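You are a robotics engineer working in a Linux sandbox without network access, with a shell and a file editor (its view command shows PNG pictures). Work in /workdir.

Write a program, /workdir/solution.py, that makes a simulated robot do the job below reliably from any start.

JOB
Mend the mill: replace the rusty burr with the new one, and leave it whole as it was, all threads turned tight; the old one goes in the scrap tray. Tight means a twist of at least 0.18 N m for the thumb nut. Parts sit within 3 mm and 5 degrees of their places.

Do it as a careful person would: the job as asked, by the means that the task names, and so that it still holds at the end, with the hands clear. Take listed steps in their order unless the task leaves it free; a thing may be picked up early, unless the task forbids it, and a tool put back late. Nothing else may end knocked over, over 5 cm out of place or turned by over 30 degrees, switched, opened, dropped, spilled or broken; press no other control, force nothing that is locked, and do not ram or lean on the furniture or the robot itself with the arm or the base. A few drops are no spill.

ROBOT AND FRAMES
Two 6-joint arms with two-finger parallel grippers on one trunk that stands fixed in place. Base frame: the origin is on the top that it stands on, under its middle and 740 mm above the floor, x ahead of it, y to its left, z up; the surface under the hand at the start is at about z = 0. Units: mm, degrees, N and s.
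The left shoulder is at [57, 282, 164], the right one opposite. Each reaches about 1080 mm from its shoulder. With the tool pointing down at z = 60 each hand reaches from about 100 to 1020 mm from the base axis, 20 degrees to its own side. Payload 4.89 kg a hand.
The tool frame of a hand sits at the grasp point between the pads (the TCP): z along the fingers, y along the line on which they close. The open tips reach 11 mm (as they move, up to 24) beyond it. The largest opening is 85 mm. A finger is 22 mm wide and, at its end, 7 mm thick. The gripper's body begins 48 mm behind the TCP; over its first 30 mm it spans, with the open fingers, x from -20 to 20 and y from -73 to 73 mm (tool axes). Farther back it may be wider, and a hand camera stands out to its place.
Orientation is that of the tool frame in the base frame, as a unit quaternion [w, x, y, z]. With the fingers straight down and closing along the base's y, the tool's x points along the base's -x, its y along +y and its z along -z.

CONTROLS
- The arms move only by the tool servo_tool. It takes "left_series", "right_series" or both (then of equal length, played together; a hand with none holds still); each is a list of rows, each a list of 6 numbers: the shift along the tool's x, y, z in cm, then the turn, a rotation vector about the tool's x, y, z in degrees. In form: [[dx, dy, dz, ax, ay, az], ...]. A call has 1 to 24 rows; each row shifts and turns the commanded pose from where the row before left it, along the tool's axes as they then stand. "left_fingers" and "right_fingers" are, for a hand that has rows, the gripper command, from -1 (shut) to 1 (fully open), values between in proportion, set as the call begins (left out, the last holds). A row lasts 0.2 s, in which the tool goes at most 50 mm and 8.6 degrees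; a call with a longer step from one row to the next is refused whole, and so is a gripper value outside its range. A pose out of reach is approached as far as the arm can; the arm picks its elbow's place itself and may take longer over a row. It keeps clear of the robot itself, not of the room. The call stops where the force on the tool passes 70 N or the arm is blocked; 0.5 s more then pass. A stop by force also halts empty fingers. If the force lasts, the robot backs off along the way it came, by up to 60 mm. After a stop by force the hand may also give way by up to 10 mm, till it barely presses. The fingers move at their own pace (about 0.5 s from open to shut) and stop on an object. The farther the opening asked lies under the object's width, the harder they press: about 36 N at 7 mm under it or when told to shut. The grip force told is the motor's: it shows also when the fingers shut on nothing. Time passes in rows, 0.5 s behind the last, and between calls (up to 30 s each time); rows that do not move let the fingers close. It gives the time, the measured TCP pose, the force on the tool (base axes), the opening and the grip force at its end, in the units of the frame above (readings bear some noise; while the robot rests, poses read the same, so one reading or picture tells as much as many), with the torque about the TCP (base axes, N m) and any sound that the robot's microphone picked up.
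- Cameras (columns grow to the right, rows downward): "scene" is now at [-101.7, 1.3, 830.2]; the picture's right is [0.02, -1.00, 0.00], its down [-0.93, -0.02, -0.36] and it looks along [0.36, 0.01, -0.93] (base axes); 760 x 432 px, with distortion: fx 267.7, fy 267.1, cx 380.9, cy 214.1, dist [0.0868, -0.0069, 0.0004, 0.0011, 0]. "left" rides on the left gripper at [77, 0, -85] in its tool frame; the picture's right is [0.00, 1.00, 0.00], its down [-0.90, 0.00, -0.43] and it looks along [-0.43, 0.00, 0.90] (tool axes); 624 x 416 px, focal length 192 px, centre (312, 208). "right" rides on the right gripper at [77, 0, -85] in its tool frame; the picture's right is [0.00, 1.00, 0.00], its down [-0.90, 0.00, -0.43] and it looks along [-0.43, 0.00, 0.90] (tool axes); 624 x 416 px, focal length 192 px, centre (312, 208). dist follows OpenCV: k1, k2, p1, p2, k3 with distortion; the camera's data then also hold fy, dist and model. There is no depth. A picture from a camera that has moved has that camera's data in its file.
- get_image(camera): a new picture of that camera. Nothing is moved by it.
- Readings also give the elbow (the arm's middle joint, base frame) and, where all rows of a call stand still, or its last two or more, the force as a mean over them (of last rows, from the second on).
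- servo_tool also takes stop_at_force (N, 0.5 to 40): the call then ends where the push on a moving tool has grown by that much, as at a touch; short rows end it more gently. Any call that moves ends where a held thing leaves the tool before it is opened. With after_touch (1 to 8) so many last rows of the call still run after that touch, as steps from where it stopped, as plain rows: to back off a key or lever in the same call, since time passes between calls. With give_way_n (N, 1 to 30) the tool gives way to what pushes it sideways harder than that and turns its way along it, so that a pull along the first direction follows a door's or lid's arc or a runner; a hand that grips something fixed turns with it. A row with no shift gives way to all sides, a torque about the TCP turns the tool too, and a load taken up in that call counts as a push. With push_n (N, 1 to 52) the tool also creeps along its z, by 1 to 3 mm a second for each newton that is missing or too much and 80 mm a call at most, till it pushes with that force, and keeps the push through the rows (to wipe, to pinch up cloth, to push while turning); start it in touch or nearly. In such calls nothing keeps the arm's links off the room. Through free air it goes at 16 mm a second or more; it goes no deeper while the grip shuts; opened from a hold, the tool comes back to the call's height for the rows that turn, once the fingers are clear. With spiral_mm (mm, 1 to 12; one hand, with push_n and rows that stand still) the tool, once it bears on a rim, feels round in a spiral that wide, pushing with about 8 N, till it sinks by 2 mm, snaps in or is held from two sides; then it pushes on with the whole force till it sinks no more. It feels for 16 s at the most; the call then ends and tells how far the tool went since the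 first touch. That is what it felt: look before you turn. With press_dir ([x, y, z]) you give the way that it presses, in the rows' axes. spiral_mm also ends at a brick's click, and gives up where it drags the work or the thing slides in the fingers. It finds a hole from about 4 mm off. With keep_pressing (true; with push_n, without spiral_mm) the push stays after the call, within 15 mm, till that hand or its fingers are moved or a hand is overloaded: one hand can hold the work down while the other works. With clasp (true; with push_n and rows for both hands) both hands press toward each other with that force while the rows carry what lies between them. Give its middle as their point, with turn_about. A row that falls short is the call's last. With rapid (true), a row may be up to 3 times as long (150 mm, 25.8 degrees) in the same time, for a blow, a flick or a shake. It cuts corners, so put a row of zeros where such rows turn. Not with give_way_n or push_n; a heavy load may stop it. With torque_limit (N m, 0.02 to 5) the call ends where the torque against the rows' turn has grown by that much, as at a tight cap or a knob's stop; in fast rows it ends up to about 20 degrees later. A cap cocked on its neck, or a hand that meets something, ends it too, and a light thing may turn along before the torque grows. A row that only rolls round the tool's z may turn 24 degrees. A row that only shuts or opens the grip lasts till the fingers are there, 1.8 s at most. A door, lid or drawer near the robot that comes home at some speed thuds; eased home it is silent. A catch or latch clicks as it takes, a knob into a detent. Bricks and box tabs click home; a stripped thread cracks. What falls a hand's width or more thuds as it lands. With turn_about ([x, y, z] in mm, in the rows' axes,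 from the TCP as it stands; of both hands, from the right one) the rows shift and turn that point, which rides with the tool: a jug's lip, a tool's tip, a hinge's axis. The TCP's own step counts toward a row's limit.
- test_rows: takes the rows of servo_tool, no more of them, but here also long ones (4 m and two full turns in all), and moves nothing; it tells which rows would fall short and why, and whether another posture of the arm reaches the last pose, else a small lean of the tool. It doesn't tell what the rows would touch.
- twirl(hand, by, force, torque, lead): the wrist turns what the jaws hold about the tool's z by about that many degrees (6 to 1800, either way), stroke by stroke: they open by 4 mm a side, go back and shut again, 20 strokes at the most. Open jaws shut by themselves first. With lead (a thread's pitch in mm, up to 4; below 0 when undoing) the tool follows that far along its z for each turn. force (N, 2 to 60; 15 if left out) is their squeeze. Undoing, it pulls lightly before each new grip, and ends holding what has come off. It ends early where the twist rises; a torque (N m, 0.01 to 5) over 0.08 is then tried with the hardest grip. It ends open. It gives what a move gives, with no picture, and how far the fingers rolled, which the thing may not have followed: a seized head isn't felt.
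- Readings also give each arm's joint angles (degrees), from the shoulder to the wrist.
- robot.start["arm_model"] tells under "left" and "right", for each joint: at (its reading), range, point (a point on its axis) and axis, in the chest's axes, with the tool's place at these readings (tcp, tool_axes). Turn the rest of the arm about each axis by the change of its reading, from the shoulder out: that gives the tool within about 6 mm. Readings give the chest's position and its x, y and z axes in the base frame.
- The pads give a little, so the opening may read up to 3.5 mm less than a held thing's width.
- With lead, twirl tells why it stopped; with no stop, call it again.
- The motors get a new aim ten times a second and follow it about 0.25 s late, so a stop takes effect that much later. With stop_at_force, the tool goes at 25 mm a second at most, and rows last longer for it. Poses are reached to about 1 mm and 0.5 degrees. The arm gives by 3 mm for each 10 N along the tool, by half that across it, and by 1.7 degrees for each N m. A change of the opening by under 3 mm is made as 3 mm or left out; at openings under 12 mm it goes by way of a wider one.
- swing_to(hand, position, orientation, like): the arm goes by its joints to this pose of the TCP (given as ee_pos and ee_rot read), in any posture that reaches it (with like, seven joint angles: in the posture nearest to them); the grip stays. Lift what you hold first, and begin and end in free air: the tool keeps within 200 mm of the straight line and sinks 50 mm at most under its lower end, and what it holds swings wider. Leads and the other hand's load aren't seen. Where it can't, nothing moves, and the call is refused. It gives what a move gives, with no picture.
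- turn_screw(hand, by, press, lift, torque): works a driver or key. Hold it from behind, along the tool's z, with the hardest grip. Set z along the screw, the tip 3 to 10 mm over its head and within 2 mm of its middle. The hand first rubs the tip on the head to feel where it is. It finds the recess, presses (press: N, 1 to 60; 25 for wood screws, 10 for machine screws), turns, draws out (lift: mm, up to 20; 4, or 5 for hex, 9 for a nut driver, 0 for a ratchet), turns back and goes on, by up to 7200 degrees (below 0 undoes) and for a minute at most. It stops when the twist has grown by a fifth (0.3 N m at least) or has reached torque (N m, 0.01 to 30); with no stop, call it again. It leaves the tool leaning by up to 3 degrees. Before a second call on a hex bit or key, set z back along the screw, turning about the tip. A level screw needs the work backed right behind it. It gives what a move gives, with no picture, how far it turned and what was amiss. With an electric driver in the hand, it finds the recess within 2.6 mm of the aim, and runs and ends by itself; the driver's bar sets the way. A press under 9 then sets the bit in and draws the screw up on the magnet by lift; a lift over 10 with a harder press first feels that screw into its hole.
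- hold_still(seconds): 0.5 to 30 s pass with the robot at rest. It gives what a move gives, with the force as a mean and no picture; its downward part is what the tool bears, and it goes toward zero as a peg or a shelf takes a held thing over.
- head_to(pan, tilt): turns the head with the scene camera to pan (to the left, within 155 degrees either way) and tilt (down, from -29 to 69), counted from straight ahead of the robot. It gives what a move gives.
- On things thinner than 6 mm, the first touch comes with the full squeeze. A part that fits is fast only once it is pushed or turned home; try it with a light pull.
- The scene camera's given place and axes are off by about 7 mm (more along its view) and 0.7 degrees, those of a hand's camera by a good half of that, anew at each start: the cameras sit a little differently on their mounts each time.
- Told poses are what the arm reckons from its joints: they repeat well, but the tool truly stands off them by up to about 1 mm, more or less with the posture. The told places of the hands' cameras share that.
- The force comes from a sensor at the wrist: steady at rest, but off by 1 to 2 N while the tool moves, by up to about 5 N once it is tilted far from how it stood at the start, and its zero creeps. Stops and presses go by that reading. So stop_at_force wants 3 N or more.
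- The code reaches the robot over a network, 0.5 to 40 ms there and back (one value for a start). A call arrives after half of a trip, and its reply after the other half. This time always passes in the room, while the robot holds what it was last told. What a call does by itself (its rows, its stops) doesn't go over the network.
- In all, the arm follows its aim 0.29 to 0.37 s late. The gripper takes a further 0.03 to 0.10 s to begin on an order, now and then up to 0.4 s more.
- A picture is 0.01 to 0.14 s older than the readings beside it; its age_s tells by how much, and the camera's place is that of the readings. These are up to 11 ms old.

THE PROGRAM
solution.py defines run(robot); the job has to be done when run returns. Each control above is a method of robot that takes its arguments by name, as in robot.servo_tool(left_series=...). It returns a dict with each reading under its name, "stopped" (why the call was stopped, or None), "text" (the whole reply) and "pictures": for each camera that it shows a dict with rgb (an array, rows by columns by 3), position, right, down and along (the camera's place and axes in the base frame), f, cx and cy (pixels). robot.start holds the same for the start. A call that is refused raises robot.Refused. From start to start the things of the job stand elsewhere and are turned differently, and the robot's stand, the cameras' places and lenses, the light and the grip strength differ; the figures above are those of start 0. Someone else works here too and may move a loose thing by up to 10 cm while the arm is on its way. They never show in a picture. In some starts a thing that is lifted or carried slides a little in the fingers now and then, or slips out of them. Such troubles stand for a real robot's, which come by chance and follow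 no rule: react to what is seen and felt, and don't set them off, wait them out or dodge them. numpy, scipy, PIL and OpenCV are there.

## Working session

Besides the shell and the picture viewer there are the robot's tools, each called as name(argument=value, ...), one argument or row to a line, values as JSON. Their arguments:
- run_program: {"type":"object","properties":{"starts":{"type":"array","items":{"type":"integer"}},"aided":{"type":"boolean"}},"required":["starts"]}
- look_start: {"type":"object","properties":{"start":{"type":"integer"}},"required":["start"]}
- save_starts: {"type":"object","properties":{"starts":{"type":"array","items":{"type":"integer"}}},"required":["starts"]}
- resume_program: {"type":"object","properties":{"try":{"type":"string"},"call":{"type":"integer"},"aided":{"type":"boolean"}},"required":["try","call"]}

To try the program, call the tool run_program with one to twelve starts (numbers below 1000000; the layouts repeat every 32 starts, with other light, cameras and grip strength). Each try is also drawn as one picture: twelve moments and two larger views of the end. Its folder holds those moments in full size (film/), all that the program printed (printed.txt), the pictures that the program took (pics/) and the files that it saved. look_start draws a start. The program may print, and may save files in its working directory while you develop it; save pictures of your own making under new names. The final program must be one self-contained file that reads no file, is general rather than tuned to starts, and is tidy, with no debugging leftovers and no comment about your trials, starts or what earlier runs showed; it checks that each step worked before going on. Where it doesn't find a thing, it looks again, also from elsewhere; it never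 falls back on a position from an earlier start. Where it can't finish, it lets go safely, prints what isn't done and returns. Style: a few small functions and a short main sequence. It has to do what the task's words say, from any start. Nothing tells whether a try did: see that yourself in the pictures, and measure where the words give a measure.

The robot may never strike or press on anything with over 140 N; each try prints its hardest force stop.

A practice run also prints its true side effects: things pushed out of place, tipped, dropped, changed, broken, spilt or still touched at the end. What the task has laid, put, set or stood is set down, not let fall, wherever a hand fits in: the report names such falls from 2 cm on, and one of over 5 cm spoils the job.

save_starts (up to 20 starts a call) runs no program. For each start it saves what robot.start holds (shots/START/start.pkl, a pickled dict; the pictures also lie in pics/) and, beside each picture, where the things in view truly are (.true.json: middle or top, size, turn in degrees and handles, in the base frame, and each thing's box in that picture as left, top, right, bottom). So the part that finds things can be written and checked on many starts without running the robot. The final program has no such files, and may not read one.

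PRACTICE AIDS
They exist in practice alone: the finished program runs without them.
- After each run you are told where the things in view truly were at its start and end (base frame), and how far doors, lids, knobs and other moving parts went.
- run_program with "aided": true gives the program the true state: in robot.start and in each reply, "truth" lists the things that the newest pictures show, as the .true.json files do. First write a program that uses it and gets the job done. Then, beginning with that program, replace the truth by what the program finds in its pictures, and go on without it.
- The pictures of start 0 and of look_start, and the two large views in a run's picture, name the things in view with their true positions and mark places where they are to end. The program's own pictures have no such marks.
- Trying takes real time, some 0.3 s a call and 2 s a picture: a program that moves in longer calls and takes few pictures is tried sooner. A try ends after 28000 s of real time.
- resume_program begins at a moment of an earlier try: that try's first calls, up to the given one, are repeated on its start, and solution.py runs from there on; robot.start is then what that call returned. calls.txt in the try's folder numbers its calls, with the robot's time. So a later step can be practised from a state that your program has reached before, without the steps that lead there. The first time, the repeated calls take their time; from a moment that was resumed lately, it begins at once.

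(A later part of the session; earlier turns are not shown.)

run_program(
  starts=[42,149,83,46,47,49,55,56,57,58,59,60],
  aided=true,
)

```text
start 42: the program ran to its end; ended at 754 s after 403 calls; force stops 0; side effects: none; picture: runs/040_start42/film.png
truly, at the start (base frame, mm): mill body middle [184.0, 81.0, 58.0], turned -78.0 degrees; new burr middle [225.0, -129.0, 31.0], turned -115.0 degrees; cone shaft middle [184.0, 80.0, 113.0], turned -78.0 degrees; red hopper middle [184.0, 81.0, 121.0], turned -78.0 degrees; mill crank middle [192.0, 42.0, 164.0], turned -78.0 degrees; thumb nut middle [170.0, 145.0, 114.0], turned -78.0 degrees; thumb nut middle [198.0, 16.0, 114.0], turned -78.0 degrees; rusty burr middle [184.0, 81.0, 89.0], turned -78.0 degrees; scrap tray top [232.0, 285.0, 4.0], turned -83.0 degrees; bamboo tray middle [600.0, 410.0, 585.0], turned 0.0 degrees; grey drying tray middle [600.0, -230.0, 589.0], turned 0.0 degrees; leaflet middle [435.0, -21.0, 133.0], turned -98.0 degrees; lunch box lid middle [600.0, -315.0, 598.0], turned 0.0 degrees; scrap tray middle [232.0, 285.0, 14.0], turned -83.0 degrees
truly, at the end (base frame, mm): mill body middle [183.0, 80.0, 58.0], turned -78.0 degrees; new burr middle [183.0, 80.0, 89.0], turned 11.0 degrees; cone shaft middle [183.0, 80.0, 113.0], turned -18.0 degrees; red hopper middle [183.0, 81.0, 121.0], turned -78.0 degrees; mill crank middle [191.0, 43.0, 164.0], turned -78.0 degrees; thumb nut middle [169.0, 145.0, 114.0], turned -79.0 degrees; thumb nut middle [196.0, 16.0, 114.0], turned -97.0 degrees; rusty burr middle [220.0, 284.0, 15.0], turned 7.0 degrees; scrap tray top [230.0, 285.0, 4.0], turned -83.0 degrees; leaflet middle [435.0, -21.0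, 133.0], turned -98.0 degrees; scrap tray middle [230.0, 285.0, 14.0], turned -83.0 degrees; maple block middle [225.0, -129.0, 10.0], turned -115.0 degrees; bamboo tray middle [600.0, 410.0, 585.0], turned 0.0 degrees
[664 s, call 349] shaft turned by 25
[750 s, call 402] The mill is mended.

start 149: the program ran to its end; ended at 800 s after 415 calls; force stops 0; side effects: none; picture: runs/040_start149/film.png
truly, at the start (base frame, mm): mill body middle [140.0, 88.0, 58.0], turned -77.0 degrees; new burr middle [197.0, -124.0, 31.0], turned -109.0 degrees; cone shaft middle [140.0, 88.0, 113.0], turned -77.0 degrees; red hopper middle [140.0, 88.0, 121.0], turned -77.0 degrees; mill crank middle [148.0, 50.0, 164.0], turned -77.0 degrees; thumb nut middle [125.0, 152.0, 114.0], turned -77.0 degrees; thumb nut middle [155.0, 24.0, 114.0], turned -77.0 degrees; rusty burr middle [140.0, 88.0, 89.0], turned -77.0 degrees; scrap tray top [216.0, 309.0, 4.0], turned -90.0 degrees; leaflet middle [387.0, -12.0, 133.0], turned -91.0 degrees
truly, at the end (base frame, mm): mill body middle [139.0, 88.0, 58.0], turned -77.0 degrees; new burr middle [139.0, 88.0, 89.0], turned 12.0 degrees; cone shaft middle [139.0, 88.0, 113.0], turned -16.0 degrees; red hopper middle [139.0, 88.0, 121.0], turned -78.0 degrees; mill crank middle [148.0, 50.0, 164.0], turned -76.0 degrees; thumb nut middle [124.0, 152.0, 114.0], turned -79.0 degrees; thumb nut middle [154.0, 23.0, 114.0], turned -75.0 degrees; rusty burr middle [206.0, 311.0, 15.0], turned 0.0 degrees; scrap tray top [215.0, 309.0, 4.0], turned -90.0 degrees; leaflet middle [387.0, -12.0, 133.0], turned -91.0 degrees; maple block middle [197.0, -123.0, 10.0], turned -109.0 degrees; scrap tray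 middle [215.0, 309.0, 14.0], turned -90.0 degrees
[699 s, call 355] shaft turned by -15
[796 s, call 414] The mill is mended.

start 83: the program ran to its end; ended at 893 s after 466 calls; force stops 0; side effects: none; picture: runs/040_start83/film.png
truly, at the start (base frame, mm): mill body middle [181.0, 202.0, 58.0], turned -106.0 degrees; new burr middle [190.0, -38.0, 31.0], turned -84.0 degrees; cone shaft middle [181.0, 202.0, 113.0], turned -106.0 degrees; red hopper middle [181.0, 202.0, 121.0], turned -106.0 degrees; mill crank middle [171.0, 165.0, 164.0], turned -106.0 degrees; thumb nut middle [199.0, 266.0, 114.0], turned -106.0 degrees; thumb nut middle [164.0, 139.0, 114.0], turned -106.0 degrees; rusty burr middle [181.0, 202.0, 89.0], turned -106.0 degrees; scrap tray top [239.0, 403.0, 4.0], turned -78.0 degrees; leaflet middle [424.0, 177.0, 133.0], turned -93.0 degrees; scrap tray middle [239.0, 403.0, 14.0], turned -78.0 degrees
truly, at the end (base frame, mm): mill body middle [181.0, 202.0, 58.0], turned -106.0 degrees; new burr middle [181.0, 202.0, 89.0], turned -106.0 degrees; cone shaft middle [181.0, 202.0, 113.0], turned -46.0 degrees; red hopper middle [181.0, 202.0, 121.0], turned -106.0 degrees; mill crank middle [170.0, 165.0, 163.0], turned -106.0 degrees; thumb nut middle [199.0, 266.0, 114.0], turned -138.0 degrees; thumb nut middle [163.0, 139.0, 114.0], turned -49.0 degrees; rusty burr middle [240.0, 406.0, 15.0], turned 13.0 degrees; scrap tray top [239.0, 403.0, 4.0], turned -78.0 degrees; leaflet middle [424.0, 177.0, 133.0], turned -93.0 degrees; scrap tray middle [239.0, 403.0, 14.0], turned -78.0 degrees; maple block middle [190.0, -38.0, 10.0], turned -84.0 degrees
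[740 s, call 378] shaft turned by 25
[889 s, call 465] The mill is mended.

start 46: the program ran to its end; ended at 843 s after 455 calls; force stops 0; side effects: none; picture: runs/040_start46/film.png
truly, at the start (base frame, mm): mill body middle [258.0, 77.0, 58.0], turned -84.0 degrees; new burr middle [237.0, -152.0, 31.0], turned -117.0 degrees; cone shaft middle [258.0, 77.0, 113.0], turned -84.0 degrees; red hopper middle [258.0, 77.0, 121.0], turned -84.0 degrees; mill crank middle [262.0, 38.0, 164.0], turned -84.0 degrees; thumb nut middle [250.0, 143.0, 114.0], turned -84.0 degrees; thumb nut middle [265.0, 12.0, 114.0], turned -84.0 degrees; rusty burr middle [258.0, 77.0, 89.0], turned -84.0 degrees; scrap tray top [227.0, 271.0, 4.0], turned -78.0 degrees; leaflet middle [479.0, 30.0, 133.0], turned -89.0 degrees; scrap tray middle [227.0, 271.0, 14.0], turned -78.0 degrees
truly, at the end (base frame, mm): mill body middle [257.0, 77.0, 58.0], turned -84.0 degrees; new burr middle [257.0, 77.0, 89.0], turned -174.0 degrees; cone shaft middle [257.0, 77.0, 113.0], turned -22.0 degrees; red hopper middle [257.0, 77.0, 121.0], turned -83.0 degrees; mill crank middle [263.0, 38.0, 163.0], turned -82.0 degrees; thumb nut middle [250.0, 143.0, 114.0], turned -55.0 degrees; thumb nut middle [264.0, 12.0, 114.0], turned -145.0 degrees; rusty burr middle [219.0, 269.0, 15.0], turned 12.0 degrees; scrap tray top [227.0, 271.0, 4.0], turned -78.0 degrees; leaflet middle [479.0, 30.0, 133.0], turned -89.0 degrees; scrap tray middle [227.0, 271.0, 14.0], turned -78.0 degrees; maple block middle [237.0, -152.0, 10.0], turned -117.0 degrees
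[656 s, call 350] shaft turned by 25
[839 s, call 454] The mill is mended.

start 47: the program ran to its end; ended at 763 s after 403 calls; force stops 0; side effects: none; picture: runs/040_start47/film.png
truly, at the start (base frame, mm): mill body middle [274.0, 66.0, 58.0], turned -94.0 degrees; new burr middle [233.0, -152.0, 31.0], turned -72.0 degrees; cone shaft middle [274.0, 66.0, 113.0], turned -94.0 degrees; red hopper middle [274.0, 66.0, 121.0], turned -94.0 degrees; mill crank middle [271.0, 27.0, 164.0], turned -94.0 degrees; thumb nut middle [279.0, 132.0, 114.0], turned -94.0 degrees; thumb nut middle [269.0, 0.0, 114.0], turned -94.0 degrees; rusty burr middle [274.0, 66.0, 89.0], turned -94.0 degrees; scrap tray top [287.0, 270.0, 4.0], turned -65.0 degrees; leaflet middle [525.0, 143.0, 133.0], turned -75.0 degrees; maple block middle [233.0, -152.0, 10.0], turned -72.0 degrees
truly, at the end (base frame, mm): mill body middle [274.0, 65.0, 58.0], turned -94.0 degrees; new burr middle [274.0, 65.0, 89.0], turned -95.0 degrees; cone shaft middle [274.0, 65.0, 113.0], turned -35.0 degrees; red hopper middle [274.0, 65.0, 121.0], turned -94.0 degrees; mill crank middle [271.0, 26.0, 163.0], turned -95.0 degrees; thumb nut middle [279.0, 131.0, 114.0], turned -27.0 degrees; thumb nut middle [269.0, 0.0, 114.0], turned -57.0 degrees; rusty burr middle [280.0, 265.0, 15.0], turned 24.0 degrees; scrap tray top [287.0, 269.0, 4.0], turned -65.0 degrees; leaflet middle [525.0, 143.0, 133.0], turned -75.0 degrees; scrap tray middle [287.0, 269.0, 14.0], turned -65.0 degrees; maple block middle [233.0, -152.0, 10.0], turned -72.0 degrees
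[673 s, call 349] shaft turned by 20
[759 s, call 402] The mill is mended.

start 49: the program ran to its end; ended at 794 s after 415 calls; force stops 0; side effects: none; picture: runs/040_start49/film.png
truly, at the start (base frame, mm): mill body middle [223.0, 47.0, 58.0], turned -79.0 degrees; new burr middle [283.0, -177.0, 31.0], turned -112.0 degrees; cone shaft middle [223.0, 47.0, 113.0], turned -79.0 degrees; red hopper middle [223.0, 47.0, 121.0], turned -79.0 degrees; mill crank middle [231.0, 9.0, 164.0], turned -79.0 degrees; thumb nut middle [210.0, 112.0, 114.0], turned -79.0 degrees; thumb nut middle [236.0, -17.0, 114.0], turned -79.0 degrees; rusty burr middle [223.0, 47.0, 89.0], turned -79.0 degrees; scrap tray top [207.0, 244.0, 4.0], turned -75.0 degrees; leaflet middle [495.0, 30.0, 133.0], turned -99.0 degrees; maple block middle [283.0, -177.0, 10.0], turned -112.0 degrees; grey drying tray middle [600.0, -280.0, 589.0], turned 0.0 degrees; scrap tray middle [207.0, 244.0, 14.0], turned -75.0 degrees
truly, at the end (base frame, mm): mill body middle [222.0, 47.0, 58.0], turned -78.0 degrees; new burr middle [222.0, 47.0, 89.0], turned -168.0 degrees; cone shaft middle [222.0, 47.0, 113.0], turned -79.0 degrees; red hopper middle [222.0, 47.0, 121.0], turned -78.0 degrees; mill crank middle [230.0, 8.0, 164.0], turned -79.0 degrees; thumb nut middle [208.0, 112.0, 114.0], turned -16.0 degrees; thumb nut middle [236.0, -18.0, 114.0], turned -22.0 degrees; rusty burr middle [197.0, 243.0, 15.0], turned 16.0 degrees; scrap tray top [207.0, 244.0, 4.0], turned -75.0 degrees; leaflet middle [495.0, 30.0, 133.0], turned -99.0 degrees; scrap tray middle [207.0, 244.0, 14.0], turned -75.0 degrees; maple block middle [283.0, -176.0, 10.0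], turned -112.0 degrees
[673 s, call 346] shaft turned by -18
[790 s, call 414] The mill is mended.

start 55: the program ran to its end; ended at 852 s after 446 calls; force stops 0; side effects: none; picture: runs/040_start55/film.png
truly, at the start (base frame, mm): mill body middle [250.0, 30.0, 58.0], turned -101.0 degrees; new burr middle [196.0, -198.0, 31.0], turned -100.0 degrees; cone shaft middle [250.0, 29.0, 113.0], turned -101.0 degrees; red hopper middle [250.0, 30.0, 121.0], turned -101.0 degrees; mill crank middle [243.0, -9.0, 164.0], turned -101.0 degrees; thumb nut middle [263.0, 94.0, 114.0], turned -101.0 degrees; thumb nut middle [237.0, -35.0, 114.0], turned -101.0 degrees; rusty burr middle [250.0, 30.0, 89.0], turned -101.0 degrees; scrap tray top [192.0, 250.0, 4.0], turned -81.0 degrees; leaflet middle [456.0, -18.0, 133.0], turned -93.0 degrees; maple block middle [196.0, -198.0, 10.0], turned -100.0 degrees; scrap tray middle [192.0, 250.0, 14.0], turned -81.0 degrees
truly, at the end (base frame, mm): mill body middle [249.0, 30.0, 58.0], turned -101.0 degrees; new burr middle [249.0, 30.0, 89.0], turned 169.0 degrees; cone shaft middle [249.0, 29.0, 113.0], turned -100.0 degrees; red hopper middle [250.0, 30.0, 121.0], turned -101.0 degrees; mill crank middle [243.0, -9.0, 163.0], turned -100.0 degrees; thumb nut middle [262.0, 95.0, 114.0], turned -114.0 degrees; thumb nut middle [237.0, -35.0, 114.0], turned -147.0 degrees; rusty burr middle [183.0, 249.0, 15.0], turned 8.0 degrees; scrap tray top [192.0, 250.0, 4.0], turned -81.0 degrees; leaflet middle [456.0, -18.0, 133.0], turned -93.0 degrees; scrap tray middle [192.0, 250.0, 14.0], turned -81.0 degrees; maple block middle [196.0, -198.0, 10.0], turned -100.0 degrees
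[762 s, call 391] shaft turned by -28
[848 s, call 445] The mill is mended.

start 56: the program ran to its end; ended at 746 s after 402 calls; force stops 0; side effects: none; picture: runs/040_start56/film.png
truly, at the start (base frame, mm): mill body middle [169.0, 30.0, 58.0], turned -94.0 degrees; new burr middle [266.0, -175.0, 31.0], turned -56.0 degrees; cone shaft middle [169.0, 30.0, 113.0], turned -94.0 degrees; red hopper middle [169.0, 30.0, 121.0], turned -94.0 degrees; mill crank middle [166.0, -9.0, 164.0], turned -94.0 degrees; thumb nut middle [173.0, 96.0, 114.0], turned -94.0 degrees; thumb nut middle [164.0, -36.0, 114.0], turned -94.0 degrees; rusty burr middle [169.0, 30.0, 89.0], turned -94.0 degrees; scrap tray top [266.0, 222.0, 4.0], turned -93.0 degrees; leaflet middle [493.0, 44.0, 133.0], turned -84.0 degrees; scrap tray middle [266.0, 222.0, 14.0], turned -93.0 degrees; maple block middle [266.0, -175.0, 10.0], turned -56.0 degrees
truly, at the end (base frame, mm): mill body middle [168.0, 30.0, 58.0], turned -94.0 degrees; new burr middle [168.0, 30.0, 89.0], turned -93.0 degrees; cone shaft middle [168.0, 29.0, 113.0], turned -94.0 degrees; red hopper middle [168.0, 29.0, 121.0], turned -94.0 degrees; mill crank middle [165.0, -10.0, 163.0], turned -94.0 degrees; thumb nut middle [172.0, 96.0, 114.0], turned -50.0 degrees; thumb nut middle [164.0, -36.0, 114.0], turned -58.0 degrees; rusty burr middle [256.0, 224.0, 15.0], turned -3.0 degrees; scrap tray top [265.0, 223.0, 4.0], turned -93.0 degrees; scrap tray middle [265.0, 223.0, 14.0], turned -93.0 degrees; maple block middle [266.0, -175.0, 10.0], turned -56.0 degrees; leaflet middle [493.0, 44.0, 133.0], turned -84.0 degrees
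[660 s, call 349] shaft turned by -18
[743 s, call 401] The mill is mended.

start 57: the program ran to its end; ended at 768 s after 398 calls; force stops 0; side effects: none; picture: runs/040_start57/film.png
truly, at the start (base frame, mm): mill body middle [214.0, 100.0, 58.0], turned -107.0 degrees; new burr middle [286.0, -83.0, 31.0], turned -107.0 degrees; cone shaft middle [214.0, 100.0, 113.0], turned -107.0 degrees; red hopper middle [214.0, 100.0, 121.0], turned -107.0 degrees; mill crank middle [203.0, 63.0, 164.0], turned -107.0 degrees; thumb nut middle [234.0, 163.0, 114.0], turned -107.0 degrees; thumb nut middle [195.0, 37.0, 114.0], turned -107.0 degrees; rusty burr middle [214.0, 100.0, 89.0], turned -107.0 degrees; scrap tray top [231.0, 362.0, 4.0], turned -54.0 degrees; leaflet middle [486.0, 85.0, 133.0], turned -87.0 degrees; scrap tray middle [231.0, 362.0, 14.0], turned -54.0 degrees; maple block middle [286.0, -83.0, 10.0], turned -107.0 degrees
truly, at the end (base frame, mm): mill body middle [214.0, 100.0, 58.0], turned -107.0 degrees; new burr middle [214.0, 100.0, 89.0], turned -106.0 degrees; cone shaft middle [214.0, 99.0, 113.0], turned -107.0 degrees; red hopper middle [214.0, 99.0, 121.0], turned -107.0 degrees; mill crank middle [203.0, 62.0, 163.0], turned -107.0 degrees; thumb nut middle [234.0, 163.0, 114.0], turned -168.0 degrees; thumb nut middle [195.0, 36.0, 114.0], turned -170.0 degrees; rusty burr middle [236.0, 360.0, 15.0], turned -144.0 degrees; scrap tray top [231.0, 362.0, 4.0], turned -54.0 degrees; leaflet middle [486.0, 85.0, 133.0], turned -87.0 degrees; maple block middle [286.0, -83.0, 10.0], turned -107.0 degrees; scrap tray middle [231.0, 362.0, 14.0], turned -54.0 degrees
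[679 s, call 344] shaft turned by -15
[765 s, call 397] The mill is mended.

start 58: the program ran to its end; ended at 782 s after 424 calls; force stops 0; side effects: none; picture: runs/040_start58/film.png
truly, at the start (base frame, mm): mill body middle [213.0, 59.0, 58.0], turned -88.0 degrees; new burr middle [212.0, -164.0, 31.0], turned -111.0 degrees; cone shaft middle [213.0, 58.0, 113.0], turned -88.0 degrees; red hopper middle [213.0, 59.0, 121.0], turned -88.0 degrees; mill crank middle [214.0, 20.0, 164.0], turned -88.0 degrees; thumb nut middle [211.0, 125.0, 114.0], turned -88.0 degrees; thumb nut middle [215.0, -7.0, 114.0], turned -88.0 degrees; rusty burr middle [213.0, 59.0, 89.0], turned -88.0 degrees; scrap tray top [222.0, 303.0, 4.0], turned -76.0 degrees; leaflet middle [460.0, 94.0, 133.0], turned -84.0 degrees; scrap tray middle [222.0, 303.0, 14.0], turned -76.0 degrees
truly, at the end (base frame, mm): mill body middle [213.0, 59.0, 58.0], turned -88.0 degrees; new burr middle [213.0, 58.0, 89.0], turned -177.0 degrees; cone shaft middle [213.0, 58.0, 113.0], turned -87.0 degrees; red hopper middle [213.0, 58.0, 121.0], turned -88.0 degrees; mill crank middle [215.0, 19.0, 163.0], turned -87.0 degrees; thumb nut middle [211.0, 124.0, 114.0], turned -107.0 degrees; thumb nut middle [215.0, -7.0, 114.0], turned -64.0 degrees; rusty burr middle [213.0, 303.0, 15.0], turned 13.0 degrees; scrap tray top [222.0, 303.0, 4.0], turned -76.0 degrees; leaflet middle [460.0, 94.0, 133.0], turned -84.0 degrees; maple block middle [213.0, -163.0, 10.0], turned -111.0 degrees; scrap tray middle [222.0, 303.0, 14.0], turned -76.0 degrees
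[662 s, call 354] shaft turned by -22
[778 s, call 423] The mill is mended.

start 59: the program ran to its end; ended at 767 s after 407 calls; force stops 0; side effects: none; picture: runs/040_start59/film.png
truly, at the start (base frame, mm): mill body middle [149.0, 51.0, 58.0], turned -93.0 degrees; new burr middle [270.0, -161.0, 31.0], turned -76.0 degrees; cone shaft middle [149.0, 51.0, 113.0], turned -93.0 degrees; red hopper middle [149.0, 51.0, 121.0], turned -93.0 degrees; mill crank middle [147.0, 12.0, 164.0], turned -93.0 degrees; thumb nut middle [152.0, 117.0, 114.0], turned -93.0 degrees; thumb nut middle [145.0, -15.0, 114.0], turned -93.0 degrees; rusty burr middle [149.0, 51.0, 89.0], turned -93.0 degrees; scrap tray top [248.0, 234.0, 4.0], turned -2.0 degrees; leaflet middle [480.0, 97.0, 133.0], turned -104.0 degrees; scrap tray middle [248.0, 234.0, 14.0], turned -2.0 degrees; maple block middle [270.0, -161.0, 10.0], turned -76.0 degrees
truly, at the end (base frame, mm): mill body middle [149.0, 50.0, 58.0], turned -93.0 degrees; new burr middle [149.0, 50.0, 89.0], turned -93.0 degrees; cone shaft middle [149.0, 50.0, 113.0], turned -34.0 degrees; red hopper middle [149.0, 50.0, 121.0], turned -93.0 degrees; mill crank middle [146.0, 11.0, 164.0], turned -94.0 degrees; thumb nut middle [152.0, 116.0, 114.0], turned -107.0 degrees; thumb nut middle [145.0, -16.0, 114.0], turned -20.0 degrees; rusty burr middle [248.0, 248.0, 15.0], turned -92.0 degrees; scrap tray top [249.0, 237.0, 4.0], turned -2.0 degrees; scrap tray middle [249.0, 237.0, 14.0], turned -2.0 degrees; maple block middle [270.0, -161.0, 10.0], turned -76.0 degrees; leaflet middle [480.0, 97.0, 133.0], turned -104.0 degrees
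[661 s, call 343] shaft turned by -15
[764 s, call 406] The mill is mended.

start 60: the program ran to its end; ended at 762 s after 412 calls; force stops 0; side effects: none; picture: runs/040_start60/film.png
truly, at the start (base frame, mm): mill body middle [132.0, 38.0, 58.0], turned -96.0 degrees; new burr middle [184.0, -141.0, 31.0], turned -76.0 degrees; cone shaft middle [132.0, 37.0, 113.0], turned -96.0 degrees; red hopper middle [132.0, 38.0, 121.0], turned -96.0 degrees; mill crank middle [128.0, -1.0, 164.0], turned -96.0 degrees; thumb nut middle [139.0, 103.0, 114.0], turned -96.0 degrees; thumb nut middle [125.0, -28.0, 114.0], turned -96.0 degrees; scrap tray top [256.0, 259.0, 4.0], turned -74.0 degrees; leaflet middle [474.0, 109.0, 133.0], turned -100.0 degrees; grey drying tray middle [600.0, -230.0, 589.0], turned 0.0 degrees; scrap tray middle [256.0, 259.0, 14.0], turned -74.0 degrees; maple block middle [184.0, -141.0, 10.0], turned -76.0 degrees
truly, at the end (base frame, mm): mill body middle [131.0, 38.0, 58.0], turned -96.0 degrees; new burr middle [132.0, 38.0, 89.0], turned -7.0 degrees; cone shaft middle [132.0, 37.0, 113.0], turned -95.0 degrees; red hopper middle [131.0, 37.0, 121.0], turned -96.0 degrees; mill crank middle [128.0, -2.0, 164.0], turned -95.0 degrees; thumb nut middle [139.0, 103.0, 114.0], turned -90.0 degrees; thumb nut middle [124.0, -28.0, 114.0], turned -43.0 degrees; rusty burr middle [249.0, 257.0, 15.0], turned 16.0 degrees; scrap tray top [256.0, 259.0, 4.0], turned -74.0 degrees; maple block middle [184.0, -141.0, 10.0], turned -76.0 degrees; scrap tray middle [256.0, 259.0, 14.0], turned -74.0 degrees; leaflet middle [474.0, 109.0, 133.0], turned -100.0 degrees
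[652 s, call 348] shaft turned by 6
[758 s, call 411] The mill is mended.
```

```bash
cd /workdir && cat build.sh && wc -l src/*.py && ls
```

```text
#!/bin/bash
cd /workdir
if [ "$1" = final ]; then cat src/[1-8]_*.py > solution.py; else cat src/[1-8]_*.py src/9_dev.py $1 > solution.py; fi
python3 -c "import ast;ast.parse(open('solution.py').read())" && wc -l solution.py
  221 src/1_geometry.py
  189 src/2_vision.py
  139 src/3_hand.py
  154 src/4_things.py
  189 src/5_bench.py
  237 src/6_handling.py
  340 src/7_job.py
   45 src/9_dev.py
 1514 total
a1.py
bb.py
build.sh
bundle.pkl
bundle.py
cal.pkl
ck.py
cv.py
data.py
dg.py
dims.py
dump.py
e1.py
e2.py
eng.py
final_036.py
fl.py
fl_a.txt
fl_b.txt
gb.py
hp.py
hp.txt
hp2.py
hp3.py
inhand.py
lb.py
lb0.txt
lb1.txt
lib0.py
mc.py
mont.py
mv.py
nf.py
nf2.py
ns.py
o1.txt
o2.txt
pics
pk.py
runs
sh1.py
sh2.py
sh3.py
shaft_cases.pkl
shots
show.py
sim.py
sim0.txt
sim1.txt
sim_base.txt
sl.py
sl2.py
solution.py
src
src_023
src_025
src_028
src_029
src_031
src_035
src_036
st.py
start0
sub.py
sy.py
t1.py
t2.py
t3.py
t4.py
t5.py
t6.py
t7.py
t8.py
t9.py
tail.py
tr.py
tv.py
tv2.py
u1.py
u2.py
u3.py
u4.py
u5.py
u5a.txt
u7.py
v1.py
vt.py
x1.py
x2.py
x3.py
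x4.py
x5.py
```

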